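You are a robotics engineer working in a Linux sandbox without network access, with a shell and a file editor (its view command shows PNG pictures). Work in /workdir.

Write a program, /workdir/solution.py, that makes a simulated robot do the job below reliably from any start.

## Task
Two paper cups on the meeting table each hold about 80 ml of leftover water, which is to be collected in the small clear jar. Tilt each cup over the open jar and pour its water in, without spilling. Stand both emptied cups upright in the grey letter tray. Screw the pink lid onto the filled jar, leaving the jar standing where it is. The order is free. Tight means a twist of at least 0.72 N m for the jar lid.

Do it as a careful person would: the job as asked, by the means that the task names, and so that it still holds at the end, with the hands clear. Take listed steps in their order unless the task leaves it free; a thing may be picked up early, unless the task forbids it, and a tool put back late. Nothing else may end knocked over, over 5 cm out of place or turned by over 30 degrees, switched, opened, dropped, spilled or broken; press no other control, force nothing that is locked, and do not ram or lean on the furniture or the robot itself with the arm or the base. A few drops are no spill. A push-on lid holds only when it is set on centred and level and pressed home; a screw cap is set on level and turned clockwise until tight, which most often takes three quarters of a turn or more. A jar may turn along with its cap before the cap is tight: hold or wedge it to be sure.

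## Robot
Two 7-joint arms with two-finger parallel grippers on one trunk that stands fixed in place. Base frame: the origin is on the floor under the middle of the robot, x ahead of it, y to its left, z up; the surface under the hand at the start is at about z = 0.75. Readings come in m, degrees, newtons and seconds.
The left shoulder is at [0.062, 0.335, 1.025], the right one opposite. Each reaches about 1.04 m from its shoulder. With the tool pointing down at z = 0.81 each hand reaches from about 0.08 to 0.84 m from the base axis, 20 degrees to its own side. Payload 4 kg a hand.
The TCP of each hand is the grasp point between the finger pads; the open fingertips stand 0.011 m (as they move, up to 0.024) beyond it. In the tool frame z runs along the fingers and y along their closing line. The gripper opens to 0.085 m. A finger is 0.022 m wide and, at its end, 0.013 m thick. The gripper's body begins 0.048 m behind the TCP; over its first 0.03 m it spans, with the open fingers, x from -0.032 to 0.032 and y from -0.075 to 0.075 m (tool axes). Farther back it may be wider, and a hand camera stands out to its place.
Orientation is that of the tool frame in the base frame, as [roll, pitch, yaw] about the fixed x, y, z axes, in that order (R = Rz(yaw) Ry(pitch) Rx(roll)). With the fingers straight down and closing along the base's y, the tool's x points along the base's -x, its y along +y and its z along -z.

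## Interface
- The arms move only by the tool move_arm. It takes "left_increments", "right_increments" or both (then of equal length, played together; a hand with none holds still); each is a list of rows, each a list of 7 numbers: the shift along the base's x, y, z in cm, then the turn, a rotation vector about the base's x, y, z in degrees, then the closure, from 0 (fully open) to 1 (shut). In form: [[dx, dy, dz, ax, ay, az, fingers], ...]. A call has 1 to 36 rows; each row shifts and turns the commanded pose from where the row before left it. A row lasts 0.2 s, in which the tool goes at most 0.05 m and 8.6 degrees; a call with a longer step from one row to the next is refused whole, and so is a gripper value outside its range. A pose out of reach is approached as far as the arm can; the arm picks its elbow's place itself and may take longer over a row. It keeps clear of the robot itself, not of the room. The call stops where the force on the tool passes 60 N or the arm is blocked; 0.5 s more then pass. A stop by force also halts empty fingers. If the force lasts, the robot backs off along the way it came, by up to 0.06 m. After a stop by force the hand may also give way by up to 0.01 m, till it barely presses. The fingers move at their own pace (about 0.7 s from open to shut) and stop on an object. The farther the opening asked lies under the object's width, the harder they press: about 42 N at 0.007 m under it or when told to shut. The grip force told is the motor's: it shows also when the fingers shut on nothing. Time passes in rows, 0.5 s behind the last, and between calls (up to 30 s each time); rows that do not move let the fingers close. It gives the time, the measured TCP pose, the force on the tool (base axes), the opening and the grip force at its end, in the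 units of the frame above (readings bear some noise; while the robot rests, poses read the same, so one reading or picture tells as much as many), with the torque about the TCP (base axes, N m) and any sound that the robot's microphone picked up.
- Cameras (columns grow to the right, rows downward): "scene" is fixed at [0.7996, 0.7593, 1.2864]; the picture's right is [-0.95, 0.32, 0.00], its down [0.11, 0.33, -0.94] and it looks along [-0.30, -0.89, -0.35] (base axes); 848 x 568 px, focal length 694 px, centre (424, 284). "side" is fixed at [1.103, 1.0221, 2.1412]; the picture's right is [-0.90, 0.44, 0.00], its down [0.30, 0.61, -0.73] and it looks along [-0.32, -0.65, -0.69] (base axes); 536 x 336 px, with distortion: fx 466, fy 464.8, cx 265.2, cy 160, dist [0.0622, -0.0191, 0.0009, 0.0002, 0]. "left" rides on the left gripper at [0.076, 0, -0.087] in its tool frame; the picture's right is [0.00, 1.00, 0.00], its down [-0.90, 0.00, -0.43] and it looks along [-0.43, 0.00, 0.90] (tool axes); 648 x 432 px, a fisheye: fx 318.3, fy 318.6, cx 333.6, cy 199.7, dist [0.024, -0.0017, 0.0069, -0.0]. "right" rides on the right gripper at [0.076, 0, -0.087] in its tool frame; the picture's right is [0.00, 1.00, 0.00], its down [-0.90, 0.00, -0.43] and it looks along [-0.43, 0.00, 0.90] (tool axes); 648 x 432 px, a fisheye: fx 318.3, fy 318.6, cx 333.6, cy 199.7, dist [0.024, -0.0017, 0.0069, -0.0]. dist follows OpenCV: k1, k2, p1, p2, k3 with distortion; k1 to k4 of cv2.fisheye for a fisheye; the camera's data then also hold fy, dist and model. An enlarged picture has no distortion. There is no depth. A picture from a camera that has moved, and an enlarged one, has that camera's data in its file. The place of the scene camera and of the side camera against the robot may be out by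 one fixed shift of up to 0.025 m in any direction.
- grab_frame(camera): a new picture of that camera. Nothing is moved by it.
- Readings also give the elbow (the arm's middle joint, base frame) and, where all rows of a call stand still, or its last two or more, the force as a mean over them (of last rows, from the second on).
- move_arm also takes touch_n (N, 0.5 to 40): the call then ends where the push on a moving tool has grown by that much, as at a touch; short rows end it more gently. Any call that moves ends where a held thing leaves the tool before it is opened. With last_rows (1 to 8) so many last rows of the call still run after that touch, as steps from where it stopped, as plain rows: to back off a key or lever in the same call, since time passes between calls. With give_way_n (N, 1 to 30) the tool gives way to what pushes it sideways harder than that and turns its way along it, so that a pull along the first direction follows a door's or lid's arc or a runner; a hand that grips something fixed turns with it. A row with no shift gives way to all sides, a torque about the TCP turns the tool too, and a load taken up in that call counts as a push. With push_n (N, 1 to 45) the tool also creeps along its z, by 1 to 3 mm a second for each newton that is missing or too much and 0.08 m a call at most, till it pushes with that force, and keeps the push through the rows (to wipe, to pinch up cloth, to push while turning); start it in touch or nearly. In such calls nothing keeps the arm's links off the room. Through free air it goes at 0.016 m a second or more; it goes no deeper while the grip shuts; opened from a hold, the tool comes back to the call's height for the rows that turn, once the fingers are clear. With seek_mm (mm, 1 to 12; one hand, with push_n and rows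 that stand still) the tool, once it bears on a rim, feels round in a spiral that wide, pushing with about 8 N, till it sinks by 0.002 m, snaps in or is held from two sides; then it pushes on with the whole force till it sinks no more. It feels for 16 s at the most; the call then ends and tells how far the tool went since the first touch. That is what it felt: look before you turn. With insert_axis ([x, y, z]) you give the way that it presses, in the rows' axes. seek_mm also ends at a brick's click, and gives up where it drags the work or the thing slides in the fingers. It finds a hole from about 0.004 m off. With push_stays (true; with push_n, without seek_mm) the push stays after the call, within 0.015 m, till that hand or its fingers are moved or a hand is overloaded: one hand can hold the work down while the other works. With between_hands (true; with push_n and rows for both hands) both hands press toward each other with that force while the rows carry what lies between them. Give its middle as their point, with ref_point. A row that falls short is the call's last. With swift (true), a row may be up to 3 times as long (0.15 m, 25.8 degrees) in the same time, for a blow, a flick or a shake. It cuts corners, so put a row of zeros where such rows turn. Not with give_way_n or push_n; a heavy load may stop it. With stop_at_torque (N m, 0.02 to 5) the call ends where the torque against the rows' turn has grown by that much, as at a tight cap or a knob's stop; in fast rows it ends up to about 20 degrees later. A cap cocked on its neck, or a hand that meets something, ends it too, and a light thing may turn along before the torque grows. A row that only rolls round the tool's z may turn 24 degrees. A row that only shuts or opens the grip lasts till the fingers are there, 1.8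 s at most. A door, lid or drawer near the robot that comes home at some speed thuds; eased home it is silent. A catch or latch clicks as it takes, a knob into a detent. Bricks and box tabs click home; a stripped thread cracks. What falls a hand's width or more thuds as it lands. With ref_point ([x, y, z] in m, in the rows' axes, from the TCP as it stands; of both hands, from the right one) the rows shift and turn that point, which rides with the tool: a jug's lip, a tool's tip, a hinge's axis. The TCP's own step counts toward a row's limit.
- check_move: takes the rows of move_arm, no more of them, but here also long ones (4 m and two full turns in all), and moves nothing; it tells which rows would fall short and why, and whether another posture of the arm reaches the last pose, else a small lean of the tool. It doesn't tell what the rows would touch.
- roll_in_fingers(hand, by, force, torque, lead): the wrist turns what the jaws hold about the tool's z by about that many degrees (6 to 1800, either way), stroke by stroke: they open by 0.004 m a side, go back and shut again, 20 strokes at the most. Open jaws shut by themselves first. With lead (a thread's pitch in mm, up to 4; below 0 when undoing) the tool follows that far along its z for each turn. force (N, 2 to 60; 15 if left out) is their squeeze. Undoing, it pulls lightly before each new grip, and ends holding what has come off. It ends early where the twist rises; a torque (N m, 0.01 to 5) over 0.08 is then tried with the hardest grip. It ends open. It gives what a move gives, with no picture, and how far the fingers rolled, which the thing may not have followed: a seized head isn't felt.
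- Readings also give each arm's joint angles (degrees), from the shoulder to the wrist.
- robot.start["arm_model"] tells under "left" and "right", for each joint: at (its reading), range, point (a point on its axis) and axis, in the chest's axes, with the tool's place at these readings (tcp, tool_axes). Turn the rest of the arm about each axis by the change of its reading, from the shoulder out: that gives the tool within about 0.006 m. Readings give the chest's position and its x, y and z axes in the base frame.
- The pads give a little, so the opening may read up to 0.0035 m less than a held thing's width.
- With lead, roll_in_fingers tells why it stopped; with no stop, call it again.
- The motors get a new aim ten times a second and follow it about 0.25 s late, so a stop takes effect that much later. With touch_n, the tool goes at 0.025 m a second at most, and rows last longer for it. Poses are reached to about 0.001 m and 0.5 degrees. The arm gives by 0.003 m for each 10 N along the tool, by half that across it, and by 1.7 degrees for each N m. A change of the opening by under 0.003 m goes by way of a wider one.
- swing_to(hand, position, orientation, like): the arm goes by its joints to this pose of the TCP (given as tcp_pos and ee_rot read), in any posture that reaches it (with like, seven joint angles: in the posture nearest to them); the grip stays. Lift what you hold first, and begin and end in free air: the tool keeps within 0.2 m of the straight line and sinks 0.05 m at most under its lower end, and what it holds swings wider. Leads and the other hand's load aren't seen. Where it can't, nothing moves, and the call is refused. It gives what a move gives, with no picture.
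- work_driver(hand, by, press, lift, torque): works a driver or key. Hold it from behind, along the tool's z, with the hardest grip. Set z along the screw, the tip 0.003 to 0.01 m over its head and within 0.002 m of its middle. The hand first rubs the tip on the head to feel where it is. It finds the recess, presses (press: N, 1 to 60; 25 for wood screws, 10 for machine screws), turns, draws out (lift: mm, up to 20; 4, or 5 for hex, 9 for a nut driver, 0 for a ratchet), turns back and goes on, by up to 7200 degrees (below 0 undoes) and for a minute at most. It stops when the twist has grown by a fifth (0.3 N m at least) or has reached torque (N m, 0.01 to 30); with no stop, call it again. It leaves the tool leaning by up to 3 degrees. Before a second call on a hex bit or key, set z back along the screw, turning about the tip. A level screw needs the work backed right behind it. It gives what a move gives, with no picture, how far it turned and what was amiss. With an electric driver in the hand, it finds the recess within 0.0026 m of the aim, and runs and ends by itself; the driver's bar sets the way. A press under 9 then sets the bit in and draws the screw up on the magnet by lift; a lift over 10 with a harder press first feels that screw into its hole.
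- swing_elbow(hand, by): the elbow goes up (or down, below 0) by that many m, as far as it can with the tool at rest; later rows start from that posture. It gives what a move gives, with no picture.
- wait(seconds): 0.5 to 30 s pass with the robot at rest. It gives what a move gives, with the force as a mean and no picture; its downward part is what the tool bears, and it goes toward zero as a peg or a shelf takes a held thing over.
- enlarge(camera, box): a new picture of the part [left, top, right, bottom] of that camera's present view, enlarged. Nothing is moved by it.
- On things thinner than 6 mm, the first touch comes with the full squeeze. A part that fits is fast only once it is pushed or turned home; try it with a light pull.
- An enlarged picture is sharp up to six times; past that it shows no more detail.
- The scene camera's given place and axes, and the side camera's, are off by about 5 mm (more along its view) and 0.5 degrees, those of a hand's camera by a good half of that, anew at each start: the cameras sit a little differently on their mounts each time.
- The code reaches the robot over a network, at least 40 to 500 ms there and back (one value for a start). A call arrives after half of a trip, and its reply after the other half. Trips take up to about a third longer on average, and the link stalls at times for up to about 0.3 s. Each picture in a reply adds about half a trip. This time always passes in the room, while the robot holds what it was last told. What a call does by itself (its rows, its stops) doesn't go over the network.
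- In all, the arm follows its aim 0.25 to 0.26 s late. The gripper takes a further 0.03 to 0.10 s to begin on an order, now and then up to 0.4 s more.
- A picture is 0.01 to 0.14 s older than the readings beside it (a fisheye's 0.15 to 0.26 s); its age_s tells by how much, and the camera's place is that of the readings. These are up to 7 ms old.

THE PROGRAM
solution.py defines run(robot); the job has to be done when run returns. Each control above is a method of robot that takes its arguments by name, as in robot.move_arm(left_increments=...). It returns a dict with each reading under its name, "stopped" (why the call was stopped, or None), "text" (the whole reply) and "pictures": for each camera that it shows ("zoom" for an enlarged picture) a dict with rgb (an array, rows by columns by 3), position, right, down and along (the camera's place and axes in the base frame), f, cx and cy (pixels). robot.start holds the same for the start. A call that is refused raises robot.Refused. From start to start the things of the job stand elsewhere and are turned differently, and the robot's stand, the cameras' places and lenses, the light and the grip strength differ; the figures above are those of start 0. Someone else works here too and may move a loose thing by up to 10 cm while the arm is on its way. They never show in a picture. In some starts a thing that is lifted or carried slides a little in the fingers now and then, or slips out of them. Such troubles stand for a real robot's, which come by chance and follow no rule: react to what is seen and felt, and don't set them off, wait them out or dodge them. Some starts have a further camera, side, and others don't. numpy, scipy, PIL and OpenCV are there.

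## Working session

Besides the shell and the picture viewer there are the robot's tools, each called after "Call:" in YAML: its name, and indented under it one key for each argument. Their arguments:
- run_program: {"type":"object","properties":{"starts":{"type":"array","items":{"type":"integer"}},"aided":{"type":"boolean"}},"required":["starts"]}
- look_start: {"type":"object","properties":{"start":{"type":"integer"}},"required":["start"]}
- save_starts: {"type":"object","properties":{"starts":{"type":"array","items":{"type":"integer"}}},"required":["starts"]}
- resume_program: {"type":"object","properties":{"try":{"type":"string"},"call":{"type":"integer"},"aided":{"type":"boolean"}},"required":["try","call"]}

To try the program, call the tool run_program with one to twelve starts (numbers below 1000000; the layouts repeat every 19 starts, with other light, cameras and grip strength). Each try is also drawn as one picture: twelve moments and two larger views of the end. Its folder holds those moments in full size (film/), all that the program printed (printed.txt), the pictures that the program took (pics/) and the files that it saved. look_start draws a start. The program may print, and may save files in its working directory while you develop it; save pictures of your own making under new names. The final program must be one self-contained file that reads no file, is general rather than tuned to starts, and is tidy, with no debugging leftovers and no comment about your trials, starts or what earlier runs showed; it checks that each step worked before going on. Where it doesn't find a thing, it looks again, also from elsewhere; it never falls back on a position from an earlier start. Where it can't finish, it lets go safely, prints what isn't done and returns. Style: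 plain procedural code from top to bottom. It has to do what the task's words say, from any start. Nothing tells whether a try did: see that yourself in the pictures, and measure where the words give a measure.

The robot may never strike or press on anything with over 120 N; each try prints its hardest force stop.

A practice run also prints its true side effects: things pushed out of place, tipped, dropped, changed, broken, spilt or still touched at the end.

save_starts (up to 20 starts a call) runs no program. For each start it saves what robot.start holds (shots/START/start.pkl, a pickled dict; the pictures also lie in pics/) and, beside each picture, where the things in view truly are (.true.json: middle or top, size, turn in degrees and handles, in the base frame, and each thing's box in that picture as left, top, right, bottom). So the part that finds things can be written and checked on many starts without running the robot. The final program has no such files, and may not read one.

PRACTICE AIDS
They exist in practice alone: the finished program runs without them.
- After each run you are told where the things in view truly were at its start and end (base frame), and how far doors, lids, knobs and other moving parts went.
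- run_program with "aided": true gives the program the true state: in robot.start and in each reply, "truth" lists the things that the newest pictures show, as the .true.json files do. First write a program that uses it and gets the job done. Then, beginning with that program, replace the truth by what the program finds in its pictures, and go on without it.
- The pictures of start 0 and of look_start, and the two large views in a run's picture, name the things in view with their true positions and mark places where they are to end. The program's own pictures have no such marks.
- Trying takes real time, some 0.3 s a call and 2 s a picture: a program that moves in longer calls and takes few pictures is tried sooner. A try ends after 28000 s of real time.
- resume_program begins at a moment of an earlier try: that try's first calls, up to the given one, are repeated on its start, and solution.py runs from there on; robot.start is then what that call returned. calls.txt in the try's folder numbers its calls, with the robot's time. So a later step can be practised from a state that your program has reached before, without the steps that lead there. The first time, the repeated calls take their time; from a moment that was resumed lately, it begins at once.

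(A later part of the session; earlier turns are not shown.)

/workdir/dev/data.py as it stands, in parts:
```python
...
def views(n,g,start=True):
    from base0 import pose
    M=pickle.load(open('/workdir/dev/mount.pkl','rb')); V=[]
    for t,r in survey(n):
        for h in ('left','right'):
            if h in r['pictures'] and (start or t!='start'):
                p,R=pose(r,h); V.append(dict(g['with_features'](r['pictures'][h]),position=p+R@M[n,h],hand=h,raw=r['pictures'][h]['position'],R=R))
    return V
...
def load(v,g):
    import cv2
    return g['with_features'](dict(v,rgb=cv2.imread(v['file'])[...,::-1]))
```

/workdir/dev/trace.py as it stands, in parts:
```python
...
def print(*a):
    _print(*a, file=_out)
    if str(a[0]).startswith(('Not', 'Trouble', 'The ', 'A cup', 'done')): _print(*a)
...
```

Call:
run_program:
  starts: [1,5,15,2,7,9]

```text
start 1: the program ran to its end; ended at 1445 s after 601 calls; force stops 0; side effects: cup tipped; cup was dropped, not set down; picture: runs/041_start1/film.png
truly, at the start (base frame, m): paper cup middle [0.669, 0.31, 0.806], turned -21.0 degrees; plastic jar middle [0.695, 0.09, 0.796], turned 178.0 degrees; letter tray top [0.983, 0.031, 0.754], turned 105.0 degrees; paper cup middle [0.631, -0.433, 0.806], turned 147.0 degrees; jar lid middle [0.57, -0.1, 0.757], turned -90.0 degrees
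truly, at the end (base frame, m): paper cup middle [0.07, 0.375, 0.037], turned 112.0 degrees; plastic jar middle [0.695, 0.09, 0.796], turned 178.0 degrees; letter tray top [0.983, 0.031, 0.754], turned 105.0 degrees; paper cup middle [0.978, 0.001, 0.81], turned 169.0 degrees
truly, parts that move: cable box lid turns from 0 (shut) to 105 (open) degrees: -0 at the start, -0 to -0 on the way, -0 at the end; shavings drawer slides from 0 (shut) to 55 (open) mm: 0 at the start, 0 to 0 on the way, 0 at the end; sharpener crank turns from 0 (shut) to 360 (open) degrees: 0 at the start, 0 to 0 on the way, 0 at the end; red pen button slides from 0 (shut) to 5 (open) mm: -0 at the start, -0 to -0 on the way, -0 at the end; clear pen button slides from 0 (shut) to 5 (open) mm: -0 at the start, -0 to -0 on the way, -0 at the end; blue pen button slides from 0 (shut) to 5 (open) mm: -0 at the start, -0 to -0 on the way, -0 at the end; white pen button slides from 0 (shut) to 5 (open) mm: -0 at the start, -0 to -0 on the way, -0 at the end
A cup is poured out: it got 0.70 N lighter.
The chaos marks the cup as fallen 154.9 [ 1.005 -0.015]
Trouble: the cup is nowhere to be seen
Trouble: the left arm finds no way
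Trouble: the left arm finds no way
Trouble: the tipped cup isn't where it was
A cup is poured out: it got 0.64 N lighter.
The chaos marks the cup as fallen 612.0 [0.956 0.033]
Trouble: the tipped cup isn't where it was
Trouble: the left arm finds no way
Trouble: a cup is nowhere to be seen
Trouble: the left arm finds no way
Trouble: a cup is nowhere to be seen
Not done: a cup hasn't been stood in the tray

start 5: the program ran to its end; ended at 616 s after 298 calls; force stops 0; side effects: none; picture: runs/041_start5/film.png
truly, at the start (base frame, m): paper cup middle [0.887, 0.24, 0.806], turned -132.0 degrees; plastic jar middle [0.801, -0.172, 0.796], turned 102.0 degrees; letter tray top [1.084, -0.12, 0.754], turned -74.0 degrees; paper cup middle [0.695, -0.345, 0.806], turned -6.0 degrees
truly, at the end (base frame, m): paper cup middle [0.964, -0.102, 0.81], turned -167.0 degrees; plastic jar middle [0.801, -0.172, 0.796], turned 102.0 degrees; letter tray top [1.084, -0.12, 0.754], turned -75.0 degrees; paper cup middle [1.061, -0.178, 0.81], turned 54.0 degrees
truly, parts that move: cable box lid turns from 0 (shut) to 105 (open) degrees: -0 at the start, -0 to -0 on the way, -0 at the end
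A cup is poured out: it got 0.70 N lighter.
The chaos marks the cup as fallen 174.8 [ 1.042 -0.184]
A cup is poured out: it got 0.72 N lighter.
The chaos marks the cup as fallen 340.7 [ 0.964 -0.088]
Trouble: the right arm stopped: out of reach
The job is done.

start 15: the program ran to its end; ended at 550 s after 231 calls; force stops 0; side effects: none; picture: runs/041_start15/film.png
truly, at the start (base frame, m): paper cup middle [0.262, 0.533, 0.806], turned -123.0 degrees; plastic jar middle [0.543, 0.362, 0.796], turned -60.0 degrees; letter tray top [0.585, 0.866, 0.754], turned -162.0 degrees; paper cup middle [0.81, 0.326, 0.806], turned -16.0 degrees; jar lid middle [0.438, 0.438, 0.757], turned -45.0 degrees
truly, at the end (base frame, m): paper cup middle [0.628, 0.848, 0.81], turned 174.0 degrees; plastic jar middle [0.543, 0.362, 0.796], turned -60.0 degrees; letter tray top [0.585, 0.866, 0.754], turned -162.0 degrees; paper cup middle [0.603, 0.982, 0.81], turned 15.0 degrees
truly, parts that move: cable box lid turns from 0 (shut) to 105 (open) degrees: -0 at the start, -0 to -0 on the way, -0 at the end; white pen button slides from 0 (shut) to 5 (open) mm: -0 at the start, -0 to -0 on the way, -0 at the end
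A cup is poured out: it got 0.99 N lighter.
The chaos marks the cup as fallen 244.7 [0.581 0.972]
A cup is poured out: it got 0.84 N lighter.
The chaos marks the cup as fallen 463.6 [0.624 0.844]
The job is done.

start 2: the program ran to its end; ended at 402 s after 213 calls; force stops 0; side effects: none; picture: runs/041_start2/film.png
truly, at the start (base frame, m): paper cup middle [0.601, 0.062, 0.806], turned 145.0 degrees; plastic jar middle [0.416, -0.281, 0.796], turned -103.0 degrees; letter tray top [0.961, -0.074, 0.754], turned -35.0 degrees; paper cup middle [0.575, -0.418, 0.806], turned -75.0 degrees; jar lid middle [0.42, -0.15, 0.757], turned -90.0 degrees
truly, at the end (base frame, m): paper cup middle [0.916, -0.155, 0.81], turned -178.0 degrees; plastic jar middle [0.416, -0.281, 0.796], turned -103.0 degrees; letter tray top [0.961, -0.074, 0.754], turned -35.0 degrees; paper cup middle [1.0, -0.072, 0.81], turned -88.0 degrees
truly, parts that move: cable box lid turns from 0 (shut) to 105 (open) degrees: -0 at the start, -0 to -0 on the way, -0 at the end
A cup is poured out: it got 0.75 N lighter.
The chaos marks the cup as fallen 162.2 [ 0.977 -0.035]
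A cup is poured out: it got 1.06 N lighter.
The chaos marks the cup as fallen 345.6 [ 0.914 -0.157]
The job is done.

start 7: the program ran to its end; ended at 403 s after 191 calls; force stops 0; side effects: none; picture: runs/041_start7/film.png
truly, at the start (base frame, m): paper cup middle [0.546, 0.25, 0.806], turned 20.0 degrees; plastic jar middle [0.524, -0.166, 0.796], turned -159.0 degrees; letter tray top [0.821, 0.094, 0.754], turned -147.0 degrees; paper cup middle [0.506, -0.325, 0.806], turned 51.0 degrees; jar lid middle [0.42, -0.15, 0.757], turned -90.0 degrees
truly, at the end (base frame, m): paper cup middle [0.801, 0.147, 0.81], turned 14.0 degrees; plastic jar middle [0.524, -0.166, 0.796], turned -159.0 degrees; letter tray top [0.821, 0.094, 0.754], turned -147.0 degrees; paper cup middle [0.894, 0.052, 0.81], turned 57.0 degrees
truly, parts that move: cable box lid turns from 0 (shut) to 105 (open) degrees: -0 at the start, -0 to -0 on the way, -0 at the end; white pen button slides from 0 (shut) to 5 (open) mm: -0 at the start, -0 to -0 on the way, -0 at the end
A cup is poured out: it got 0.83 N lighter.
The chaos marks the cup as fallen 165.2 [0.894 0.048]
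A cup is poured out: it got 0.88 N lighter.
The chaos marks the cup as fallen 338.9 [0.803 0.177]
The job is done.

start 9: the program ran to its end; ended at 407 s after 192 calls; force stops 0; side effects: none; picture: runs/041_start9/film.png
truly, at the start (base frame, m): paper cup middle [0.625, 0.376, 0.806], turned -168.0 degrees; plastic jar middle [0.67, 0.054, 0.796], turned -9.0 degrees; letter tray top [0.987, -0.087, 0.754], turned -78.0 degrees; paper cup middle [0.657, -0.313, 0.806], turned -122.0 degrees; jar lid middle [0.57, -0.1, 0.757], turned -90.0 degrees
truly, at the end (base frame, m): paper cup middle [1.029, -0.124, 0.81], turned 151.0 degrees; plastic jar middle [0.67, 0.054, 0.796], turned -9.0 degrees; letter tray top [0.987, -0.087, 0.754], turned -78.0 degrees; paper cup middle [0.922, -0.111, 0.81], turned -81.0 degrees
truly, parts that move: cable box lid turns from 0 (shut) to 105 (open) degrees: -0 at the start, -0 to -0 on the way, -0 at the end
A cup is poured out: it got 0.69 N lighter.
The chaos marks the cup as fallen 168.0 [ 1.024 -0.069]
A cup is poured out: it got 0.66 N lighter.
The chaos marks the cup as fallen 331.5 [ 0.9   -0.118]
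The job is done.
```

```bash
cd /workdir; sed -n 1,110p runs/041_start1/trace.txt | cut -c1-200
```

```text
search jar 6 0 [0.694 0.094] 0.75 cpu 0.3
search lid 6 0 [ 0.568 -0.101] 0.86 cpu 0.3
search cup 6 0 [ 0.63  -0.432] 0.63 cpu 0.6
search cup 6 0 [0.667 0.312] 0.65 cpu 0.6
search tray 6 0 [  0.994   0.044 106.   ] 0.56 cpu 2.8
62.3 survey done
found [('jar', array([0.694, 0.094])), ('cup', array([ 0.63 , -0.432])), ('cup', array([0.667, 0.312])), ('tray', array([  0.994,   0.044, 106.   ])), ('lid', array([ 0.568, -0.101]))] [0.        0.44
tray True [  0.9947   0.0337 104.9193]
74.2 plan right [ 0.67  0.31  0.81 40.94 14.    0.  ] effort 0.1 best 0.1
74.2 as_planned True [('cup', array([0.6696, 0.3099]))]
84.3 hold right [ 0.8 -0.1 -2. ] lean 13.0 fit 0.63 grip 0.0704 4.8
84.3 hold right [ 0.5 -0.1 -1.9] lean 13.4 fit 0.61 grip 0.0704 4.8
89.4 plan right [  0.69   0.13   0.91  22.18  13.37 112.52] effort 0.1 best 0.1
89.4 hold right [ 0.8 -0.2 -1.8] lean 12.9 fit 0.61 grip 0.0704 4.8
92.9 as_planned True [('jar', array([0.6963, 0.0898]))]
98.2 hold right [ 0.5 -0.  -1. ] lean 12.8 fit 0.53 grip 0.0704 5.2
101.1 hold right [ 0.6 -0.  -1.3] lean 12.9 fit 0.61 grip 0.0704 4.9
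weight 0.7
A cup is poured out: it got 0.70 N lighter.
122.0 hold right [ 0.8 -0.2 -1.7] lean 12.8 fit 0.61 grip 0.0708 4.7
122.0 hold right [ 0.8 -0.1 -1.7] lean 12.8 fit 0.61 grip 0.0708 4.7
134.1 plan right [ 0.94 -0.04  0.97 21.57 20.85  0.  ] effort 5.2 best 5.2
134.1 as_planned True []
137.7 hold right [ 0.4 -0.1 -1.3] lean 13.1 fit 0.63 grip 0.0708 5.1
143.2 hold right [ 0.7 -0.1 -1.6] lean 13.1 fit 0.61 grip 0.0708 4.5
146.1 STOP right stopped in row 10 (right hand): the force on the tool changed by as much as was asked; the [ 1.015 -0.012  0.822 21.48  21.117  0.   ] [-0.6, 1.2, 1.4]
The chaos marks the cup as fallen 154.9 [ 1.005 -0.015]
154.9 as_planned True [('cup', array([ 1.0053, -0.015 ]))]
169.1 plan left [  1.    -0.01   0.82 -26.36  22.     0.  ] effort 3.5 best 3.5
169.1 as_planned True [('cup', array([ 1.0053, -0.0136]))]
174.8 plan left [  1.    -0.01   0.82 -26.28  22.     0.  ] effort 3.5 best 3.5
search cup 2 0 [1.119 0.69 ] 0.32 cpu 0.2
search cup 4 0 [1.119 0.69 ] 0.32 cpu 0.3
search cup 6 0 [0.569 1.176] 0.38 cpu 0.6
search cup 8 0 [0.569 1.176] 0.38 cpu 0.8
search cup 10 0 [0.672 1.158] 0.32 cpu 0.9
search cup 12 0 [0.672 1.158] 0.32 cpu 1.1
search cup 14 0 [0.672 1.158] 0.32 cpu 1.7
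search cup 14 0 [0.672 1.158] 0.32 cpu 1.2
search cup 14 1 [0.569 1.176] 0.38 cpu 1.5
search cup 14 2 [1.123 0.704] 0.33 cpu 1.2
295.2 survey done
Trouble: the cup is nowhere to be seen
search cup 2 0 [1.123 0.696] 0.32 cpu 0.2
search tipped cup 2 0 [  0.621  -0.394 -67.701  30.085] 0.38 cpu 2.5
search cup 4 0 [1.123 0.696] 0.32 cpu 0.4
search tipped cup 2 0 [ 1.139  0.763 13.165 30.085] 0.26 cpu 1.7
search cup 6 0 [1.123 0.702] 0.34 cpu 0.7
search tipped cup 2 0 [ 0.578  1.09  88.114 55.429] 0.5 cpu 2.3
search cup 8 0 [1.123 0.702] 0.34 cpu 1.0
search tipped cup 2 0 [  0.595   1.058 -12.812  82.   ] 0.27 cpu 1.6
search cup 10 0 [0.67 1.16] 0.36 cpu 0.9
search tipped cup 2 0 [ 0.6    1.157 89.793 61.038] 0.52 cpu 1.7
341.6 survey done
354.8 plan left [ 0.6   1.13  0.79 79.79 15.04  0.  ] effort 9.9 best 9.9
Trouble: the left arm finds no way
search cup 2 0 [1.122 0.694] 0.32 cpu 0.2
search tipped cup 2 0 [  0.621  -0.392 -73.259  30.085] 0.38 cpu 1.9
search cup 4 0 [1.122 0.694] 0.32 cpu 0.4
search tipped cup 2 0 [ 1.139  0.766 14.467 30.085] 0.27 cpu 1.6
search cup 6 0 [1.121 0.706] 0.35 cpu 0.8
search tipped cup 2 0 [ 0.576  1.144 84.845 78.887] 0.34 cpu 2.2
search cup 8 0 [1.121 0.706] 0.35 cpu 0.9
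search tipped cup 2 0 [ 0.775  1.033 70.618 50.594] 0.25 cpu 1.7
search cup 10 0 [0.672 1.164] 0.36 cpu 0.8
search tipped cup 2 0 [ 0.541  1.158 87.873 55.24 ] 0.52 cpu 1.8
415.2 survey done
428.1 plan left [ 0.54  1.13  0.79 77.87 19.24  0.  ] effort 8.6 best 8.6
Trouble: the left arm finds no way
search cup 2 0 [1.122 0.694] 0.32 cpu 0.2
search tipped cup 2 0 [  0.621  -0.394 -69.829  30.085] 0.37 cpu 1.9
search cup 4 0 [1.122 0.694] 0.32 cpu 0.3
search tipped cup 2 0 [ 1.137  0.764 14.82  30.085] 0.27 cpu 1.6
search cup 6 0 [0.566 1.175] 0.37 cpu 0.6
search tipped cup 2 0 [ 0.578  1.092 87.712 47.934] 0.5 cpu 2.1
search cup 8 0 [0.566 1.175] 0.37 cpu 0.9
search tipped cup 2 0 [   0.557    1.064 -175.085   82.   ] 0.28 cpu 1.9
search cup 10 0 [0.566 1.175] 0.37 cpu 0.9
search tipped cup 2 0 [ 0.538  1.159 89.151 43.929] 0.52 cpu 1.9
488.3 survey done
501.0 plan left [ 0.54  1.14  0.79 79.15 17.93  0.  ] effort 8.4 best 8.4
Trouble: the tipped cup isn't where it was
530.4 plan left [  0.63  -0.43   0.81 -53.47  14.     0.  ] effort 0.5 best 0.5
530.4 as_planned True [('cup', array([ 0.6305, -0.4322]))]
540.9 hold left [ 4.7  0.  -2.9] lean 12.4 fit 0.72 grip 0.0698 4.7
540.9 hold left [ 4.7 -0.1 -2.8] lean 12.4 fit 0.72 grip 0.0698 4.7
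550.3 plan left [   0.7     0.06    0.91    2.88   12.41 -111.86] effort 0.3 best 0.3
550.3 hold left [ 4.2 -0.  -1.8] lean 12.8 fit 0.69 grip 0.0698 5.0
554.5 as_planned True [('jar', array([0.6957, 0.0898]))]
560.1 hold left [ 4.1 -0.  -1.7] lean 12.3 fit 0.65 grip 0.0698 4.9
563.0 hold left [ 3.7  0.1 -1.2] lean 12.4 fit 0.62 grip 0.0698 5.6
weight 0.64
A cup is poured out: it got 0.64 N lighter.
584.1 hold left [ 4.  -0.1 -1.6] lean 12.7 fit 0.7 grip 0.0698 5.2
584.1 hold left [ 4.   0.  -1.6] lean 12.7 fit 0.69 grip 0.0698 5.2
591.7 plan left [  0.9    0.05   0.97 -17.9   27.71   0.  ] effort 1.5 best 1.5
591.7 as_planned True []
594.8 hold left [ 4.   0.  -1.9] lean 12.7 fit 0.69 grip 0.0698 4.9
600.3 hold left [ 4.1 -0.3 -1.9] lean 13.0 fit 0.62 grip 0.0698 4.5
603.5 STOP left stopped in row 10 (left hand): the force on the tool changed by as much as was asked; the  [  0.968   0.029   0.825 -18.     27.765   0.   ] [-0.2, 0.4, 0.8]
The chaos marks the cup as fallen 612.0 [0.956 0.033]
612.0 as_planned True [('cup', array([0.9565, 0.034 ]))]
629.0 plan right [ 0.95  0.03  0.82 34.42 29.    0.  ] effort 4.8 best 4.8
629.0 as_planned True [('cup', array([0.9568, 0.0337]))]
640.5 hold right [ 2.1 -0.1  3.4] lean 29.2 fit 0.32 grip 0.0686 4.3
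640.5 hold right [ 1.9 -0.1  3.9] lean 28.0 fit 0.33 grip 0.0686 4.3
652.6 plan right [ 0.83 -0.05  0.97 21.57 36.03  0.  ] effort 1.2 best 1.2
652.6 as_planned True []
655.7 hold right [0. 0. 0.] lean 14.0 fit 0.22 grip 0.0686 4.3
655.7 hold right [0. 0. 0.] lean 14.0 fit 0.23 grip 0.0686 4.3
```

```bash
cd /workdir; grep -n -B14 -A22 "out of reach" runs/041_start5/trace.txt | cut -c1-200; cat dev/sheet2.py
```

```text
82-444.1 hold right [0. 0. 0.] lean 14.0 fit 0.24 grip 0.07 3.8
83-444.1 hold right [0. 0. 0.] lean 14.0 fit 0.23 grip 0.07 3.8
84-450.7 plan right [ 0.92 -0.11  0.97 11.84 29.    0.  ] effort 3.1 best 3.1
85-450.7 as_planned True []
86-454.6 hold right [-0.4 -0.5  0.7] lean 28.4 fit 0.29 grip 0.07 4.0
87-454.6 hold right [-0.4 -0.5  0.7] lean 28.4 fit 0.29 grip 0.07 4.0
88-461.6 plan right [ 0.89 -0.1   0.97 -0.16 28.42  0.  ] effort 2.4 best 2.4
89-461.6 as_planned True []
90-465.5 hold right [-0.2 -0.2  2.5] lean 25.9 fit 0.27 grip 0.07 4.9
91-471.3 hold right [16.6  0.1 36.4] lean 5.6 fit 0.26 grip 0.07 4.2
92-471.3 hold right [16.2  0.3 36.4] lean 5.6 fit 0.26 grip 0.07 4.2
93-swing refused it found no way there; nothing moved [ 1.   -0.1   0.97] [ 14.  66.  -0.  44. -46.   3.  47.]
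94-swing refused it found no way there; nothing moved [ 1.   -0.1   0.97] [  6.  70.  -0.  39. -89.  24.  97.]
95-swing refused it found no way there; nothing moved [ 0.97 -0.12  0.97] [ -1.  74.  -0.  34.  93. -47. -79.]
96:482.7 STOP right out of reach [ 0.998 -0.102  0.97  29.39  17.975  0.   ] [0.2, 0.5, -0.8]
97:Trouble: the right arm stopped: out of reach
98-485.5 hold right [-0.6 -0.5  0.7] lean 28.6 fit 0.33 grip 0.07 4.2
99-485.5 hold right [-0.4 -0.5  0.7] lean 28.4 fit 0.33 grip 0.07 4.2
100-503.1 plan right [  0.75  -0.03   0.97 -22.03  28.42   0.  ] effort 4.8 best 4.8
101-503.1 as_planned True []
102-507.6 hold right [-0.2 -0.3  1.9] lean 26.3 fit 0.33 grip 0.07 4.7
103-513.5 hold right [-0.7 -0.6  1.4] lean 27.9 fit 0.33 grip 0.07 4.5
104-517.0 STOP right stopped in row 9 (right hand): the force on the tool changed by as much as was asked; the  [  0.822  -0.061   0.814 -22.032  26.6     0.   ] [0.3, 1.2, 0.2]
105-526.6 as_planned True [('cup', array([ 0.8353, -0.067 ])), ('cup', array([ 1.062 , -0.1768]))]
106-557.9 plan right [  0.83  -0.07   0.81 -16.89  14.     0.  ] effort 1.2 best 1.2
107-557.9 as_planned True [('cup', array([ 0.8358, -0.067 ]))]
108-569.4 hold right [ 3.5 -0.4 -0.9] lean 12.3 fit 0.61 grip 0.0708 5.7
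109-569.4 hold right [ 3.5 -0.4 -1. ] lean 12.3 fit 0.61 grip 0.0708 5.7
110-577.2 plan right [ 0.9  -0.1   0.97 -0.16 27.35  0.  ] effort 3.3 best 3.3
111-577.2 as_planned True []
112-581.2 hold right [ 4.  -0.4 -2.1] lean 12.5 fit 0.73 grip 0.0708 4.9
113-586.9 hold right [ 3.8 -0.2 -1.5] lean 12.5 fit 0.66 grip 0.0708 5.0
114-590.6 STOP right stopped in row 10 (right hand): the force on the tool changed by as much as was asked; the [ 0.974 -0.103  0.825 -0.    27.479  0.   ] [-0.6, 0.4, 1.0]
115-600.1 as_planned True [('cup', array([ 0.9635, -0.1028])), ('cup', array([ 0.9635, -0.1028])), ('cup', array([ 1.0617, -0.1796]))]
116-The job is done.
import sys,cv2,glob,json,numpy as np
d=sys.argv[1]; ims=[]
for n in sys.argv[2:]:
    f=glob.glob(f'runs/{d}/pics/{int(n):03d}_*.png')[0]; im=cv2.imread(f); J=json.load(open(f[:-4]+'.json'))
    print(n,np.round(J['position'],3),np.round(J['along'],2))
    cv2.putText(im,f.split('/')[-1],(10,420),0,.8,(0,0,255),2); ims.append(im)
ims+=[ims[0]*0]*(-len(ims)%3)
cv2.imwrite('v/a.png',cv2.resize(np.vstack([np.hstack(ims[i:i+3]) for i in range(0,len(ims),3)]),None,fx=.7,fy=.7,interpolation=cv2.INTER_AREA))
```

```bash
cd /workdir; python - <<'EOF'
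import pickle
L=pickle.load(open('runs/041_start1/views.pkl','rb'))
import glob
fs=sorted(glob.glob('runs/041_start1/pics/*.png'))
print(len(L),len(fs),fs[:3])
for i,v in enumerate(L):
    if 140<v['t']<200: print(i,v['t'],v['hand'],v['tcp'].round(3))
EOF
awk '$1>140 && $1<200' runs/041_start1/moves.txt | cut -c1-250
```

```text
209 213 ['runs/041_start1/pics/000_left.png', 'runs/041_start1/pics/000_right.png', 'runs/041_start1/pics/000_scene.png']
25 143.2 right [ 1.015 -0.012  0.831]
26 152.5 right [ 0.945 -0.039  0.857]
27 154.9 right [ 0.944 -0.04   0.97 ]
28 154.9 left [0.444 0.461 1.231]
29 169.1 left [0.927 0.024 0.969]
30 169.1 right [ 0.444 -0.461  1.23 ]
31 172.3 left [0.926 0.024 0.856]
32 174.8 left [0.927 0.024 0.97 ]
33 174.8 right [ 0.444 -0.461  1.23 ]
34 182.7 left [0.444 0.461 1.231]
35 182.7 right [ 0.444 -0.461  1.23 ]
36 185.3 left [0.366 0.506 1.131]
37 187.6 right [ 0.366 -0.506  1.132]
38 190.1 left [0.481 0.595 1.23 ]
39 192.3 right [ 0.48  -0.595  1.23 ]
40 195.6 left [0.366 0.595 1.117]
41 198.2 right [ 0.366 -0.595  1.118]
143.2 right 21 rows [1.0148, -0.0116, 0.8313] elbow [0.4714, -0.2508, 1.0227] [11.7, 90.7, -41.1, 20.1, 75.1, 6.5, -33.3] F [0.0, -0.5, -0.1] 0.0708 4.5 []
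146.1 right 31 rows [1.0146, -0.0117, 0.8221] elbow [0.4718, -0.2488, 1.0168] [11.9, 91.8, -41.6, 19.1, 74.6, 6.1, -32.2] F [-0.6, 1.2, 1.4] 0.0708 6.1 ["stopped in row 10 (right hand): the force on the tool changed by as much as was asked; the comma
147.5 right 3 rows [1.0146, -0.0118, 0.8221] elbow [0.4718, -0.2488, 1.0168] [11.9, 91.8, -41.6, 19.1, 74.6, 6.1, -32.2] F [0.0, -0.5, -0.6] 0.0853 0.1 []
148.7 right 3 rows [1.0146, -0.0118, 0.8221] elbow [0.4718, -0.2488, 1.0168] [11.9, 91.8, -41.6, 19.1, 74.6, 6.2, -32.2] F [0.3, -1.1, -0.6] 0.0853 0.1 []
152.5 right 13 rows [0.9451, -0.0389, 0.8574] elbow [0.4183, -0.1516, 1.1508] [27.2, 72.3, 26.2, 58.3, 29.5, -23.2, -50.1] F [0.6, 0.3, -1.3] 0.0853 0.1 []
154.9 right 8 rows [0.9443, -0.0401, 0.9702] elbow [0.404, -0.1936, 1.2269] [22.8, 60.8, 15.2, 58.3, 50.4, -13.6, -59.9] F [-0.2, -0.1, -0.7] 0.0853 0.1 []
159.2 right 0 rows [0.7517, -0.3861, 1.1003] elbow [0.2461, -0.4118, 1.3921] [-21.6, 28.9, 0.7, 91.5, 95.1, -42.4, -71.8] F [-0.2, 0.5, 0.5] 0.0853 0.0 []
162.1 right 0 rows [0.444, -0.4606, 1.23] elbow [0.0538, -0.3278, 1.4474] [-52.2, -0.8, 7.9, 101.8, 119.7, -84.4, -80.5] F [-0.8, 0.2, 0.5] 0.0853 0.1 []
165.9 left 0 rows [0.742, 0.3755, 1.1002] elbow [0.2457, 0.409, 1.3956] [-21.7, 28.2, 0.6, 92.1, 96.9, -44.1, -72.0] F [-0.6, 0.3, -0.4] 0.0852 0.0 []
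169.1 left 0 rows [0.927, 0.0241, 0.9693] elbow [0.412, 0.2386, 1.2409] [15.5, 59.3, -1.9, 60.1, 51.4, -10.8, -45.6] F [0.3, 0.2, 0.1] 0.0852 0.2 []
172.3 left 7 rows [0.9259, 0.0238, 0.8562] elbow [0.4278, 0.1933, 1.1726] [21.0, 69.3, 10.7, 61.0, 32.8, -22.7, -36.8] F [0.0, 0.5, -0.2] 0.0852 0.1 []
174.8 left 8 rows [0.927, 0.024, 0.9703] elbow [0.4105, 0.2397, 1.2413] [15.1, 59.3, -2.7, 60.0, 50.9, -10.4, -44.5] F [-0.2, 0.4, 0.3] 0.0857 0.2 []
179.9 left 0 rows [0.7415, 0.3762, 1.1] elbow [0.2445, 0.4094, 1.3981] [-21.7, 28.2, 0.7, 92.2, 96.8, -44.3, -71.9] F [-0.4, -0.4, -0.4] 0.0852 0.0 []
182.7 left 0 rows [0.4436, 0.4609, 1.2307] elbow [0.0528, 0.3307, 1.4432] [-55.1, -0.7, 5.2, 101.6, 119.7, -84.7, -80.2] F [0.4, -0.2, -0.4] 0.0852 0.7 []
185.3 left 0 rows [0.3655, 0.5065, 1.1314] elbow [0.0528, 0.3307, 1.4432] [-54.5, -0.6, 5.9, 101.7, 144.4, -81.1, -83.1] F [0.3, 0.1, 0.5] 0.0852 0.1 ['heard: thud, thud']
187.6 right 0 rows [0.3658, -0.5065, 1.1315] elbow [0.0515, -0.3279, 1.4476] [-51.8, -0.7, 8.4, 101.6, 144.7, -81.1, -83.8] F [1.0, 0.6, 0.2] 0.0853 0.1 []
190.1 left 0 rows [0.4806, 0.595, 1.2302] elbow [0.0536, 0.3307, 1.4495] [-53.5, -0.5, 6.7, 101.5, 118.8, -58.8, -95.3] F [0.7, -0.4, 0.6] 0.0852 0.0 []
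192.3 right 0 rows [0.48, -0.595, 1.2302] elbow [0.0515, -0.3279, 1.4476] [-50.9, -0.8, 9.2, 101.7, 118.9, -58.5, -95.6] F [0.9, 1.0, -0.4] 0.0853 0.1 []
195.6 left 0 rows [0.3664, 0.5949, 1.1172] elbow [0.0538, 0.3304, 1.4478] [-53.0, -0.6, 7.3, 101.6, 151.7, -65.9, -110.8] F [-0.3, -0.3, -0.4] 0.0852 0.0 []
198.2 right 0 rows [0.3665, -0.595, 1.1175] elbow [0.0515, -0.3279, 1.4476] [-50.7, -0.8, 9.7, 101.9, 151.4, -65.7, -110.5] F [-0.5, 0.0, -0.8] 0.0853 0.1 []
```

View /workdir/runs/041_start1/film.png

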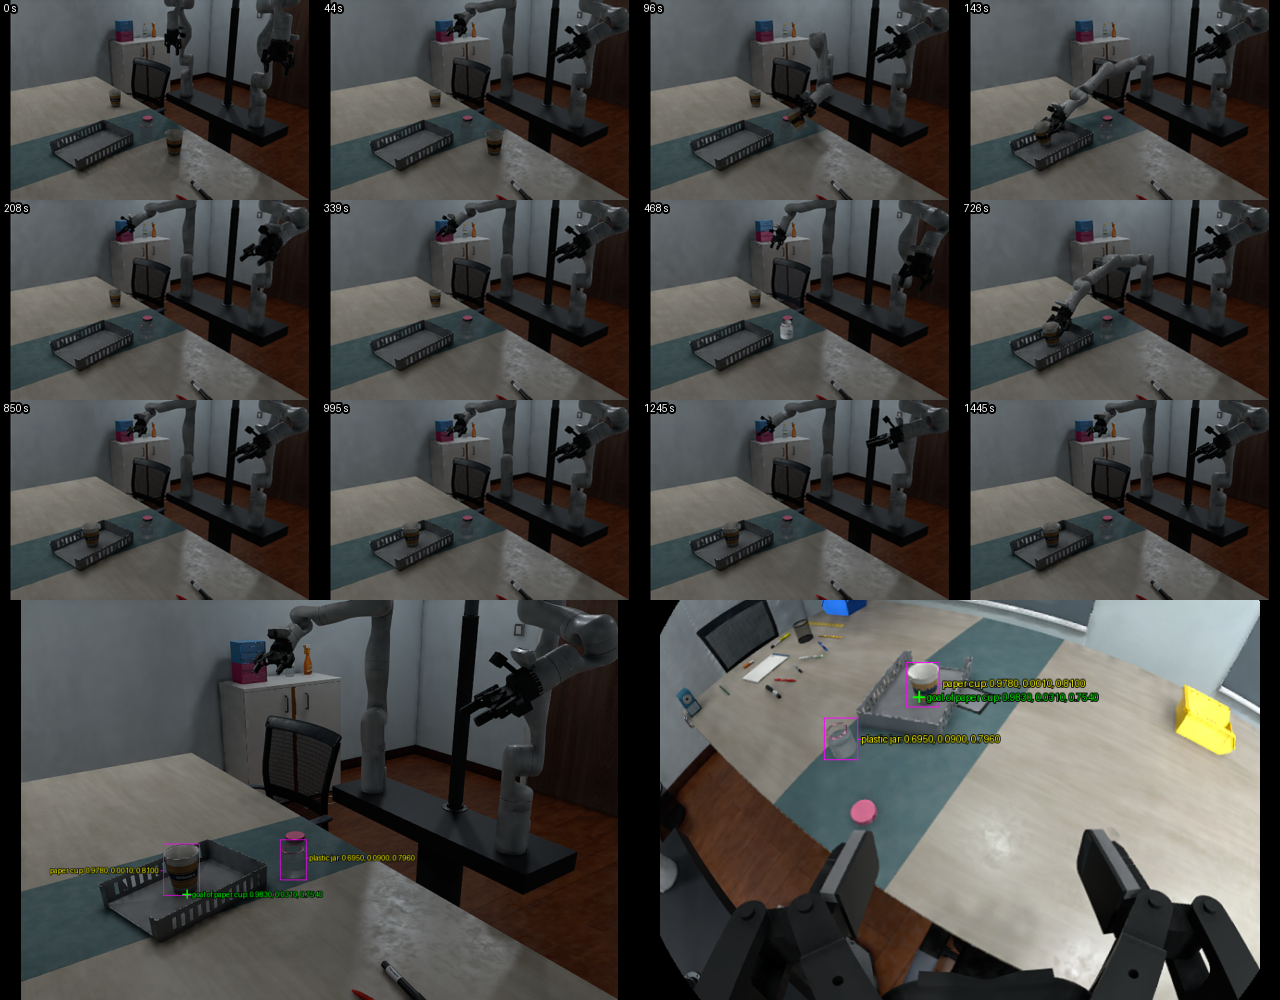

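```bash
cd /workdir; ls runs/041_start1/pics | grep png | sed -n 30,42p | tr '\n' ' '; python dev/sheet2.py 041_start1 27 30 32 33 35 37
```

```text
086_right.png 092_right.png 094_right.png 095_left.png 102_left.png 103_right.png 106_left.png 109_left.png 110_right.png 114_left.png 115_right.png 117_left.png 119_right.png 27 [ 0.443 -0.594  1.341] [ 0.57  0.   -0.82]Traceback (most recent call last):
  File "/workdir/dev/sheet2.py", line 4, in <module>
    f=glob.glob(f'runs/{d}/pics/{int(n):03d}_*.png')[0]; im=cv2.imread(f); J=json.load(open(f[:-4]+'.json'))
      ~~~~~~~~~~~~~~~~~~~~~~~~~~~~~~~~~~~~~~~~~~~~~~^^^
IndexError: list index out of range
```

View /workdir/v/a.png

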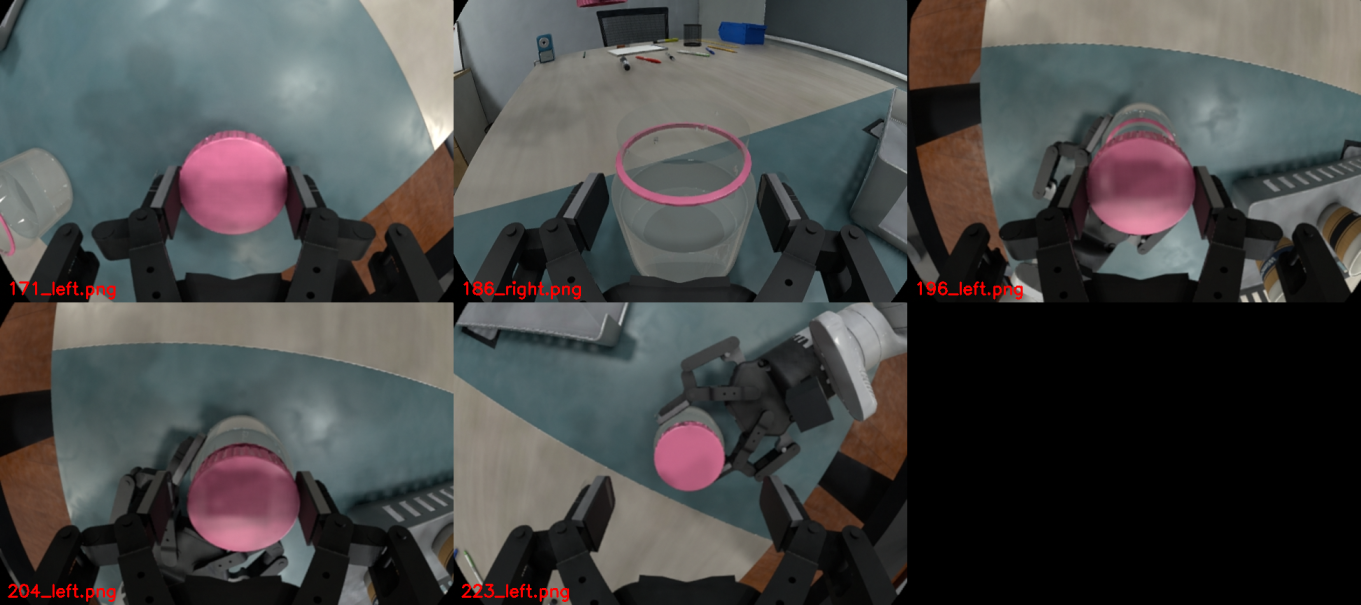

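```bash
cd /workdir; python dev/sheet2.py 041_start1 92 102 106 109 114 117
```

```text
92 [ 0.896 -0.058  0.961] [ 0.64  0.25 -0.73]
102 [0.881 0.047 1.072] [ 0.6  -0.3  -0.74]
106 [0.88  0.047 0.958] [ 0.61 -0.3  -0.74]
109 [0.881 0.047 1.073] [ 0.61 -0.3  -0.74]
114 [0.412 0.479 1.339] [ 0.49 -0.28 -0.83]
117 [0.377 0.5   1.245] [ 0.14 -0.08 -0.99]
```

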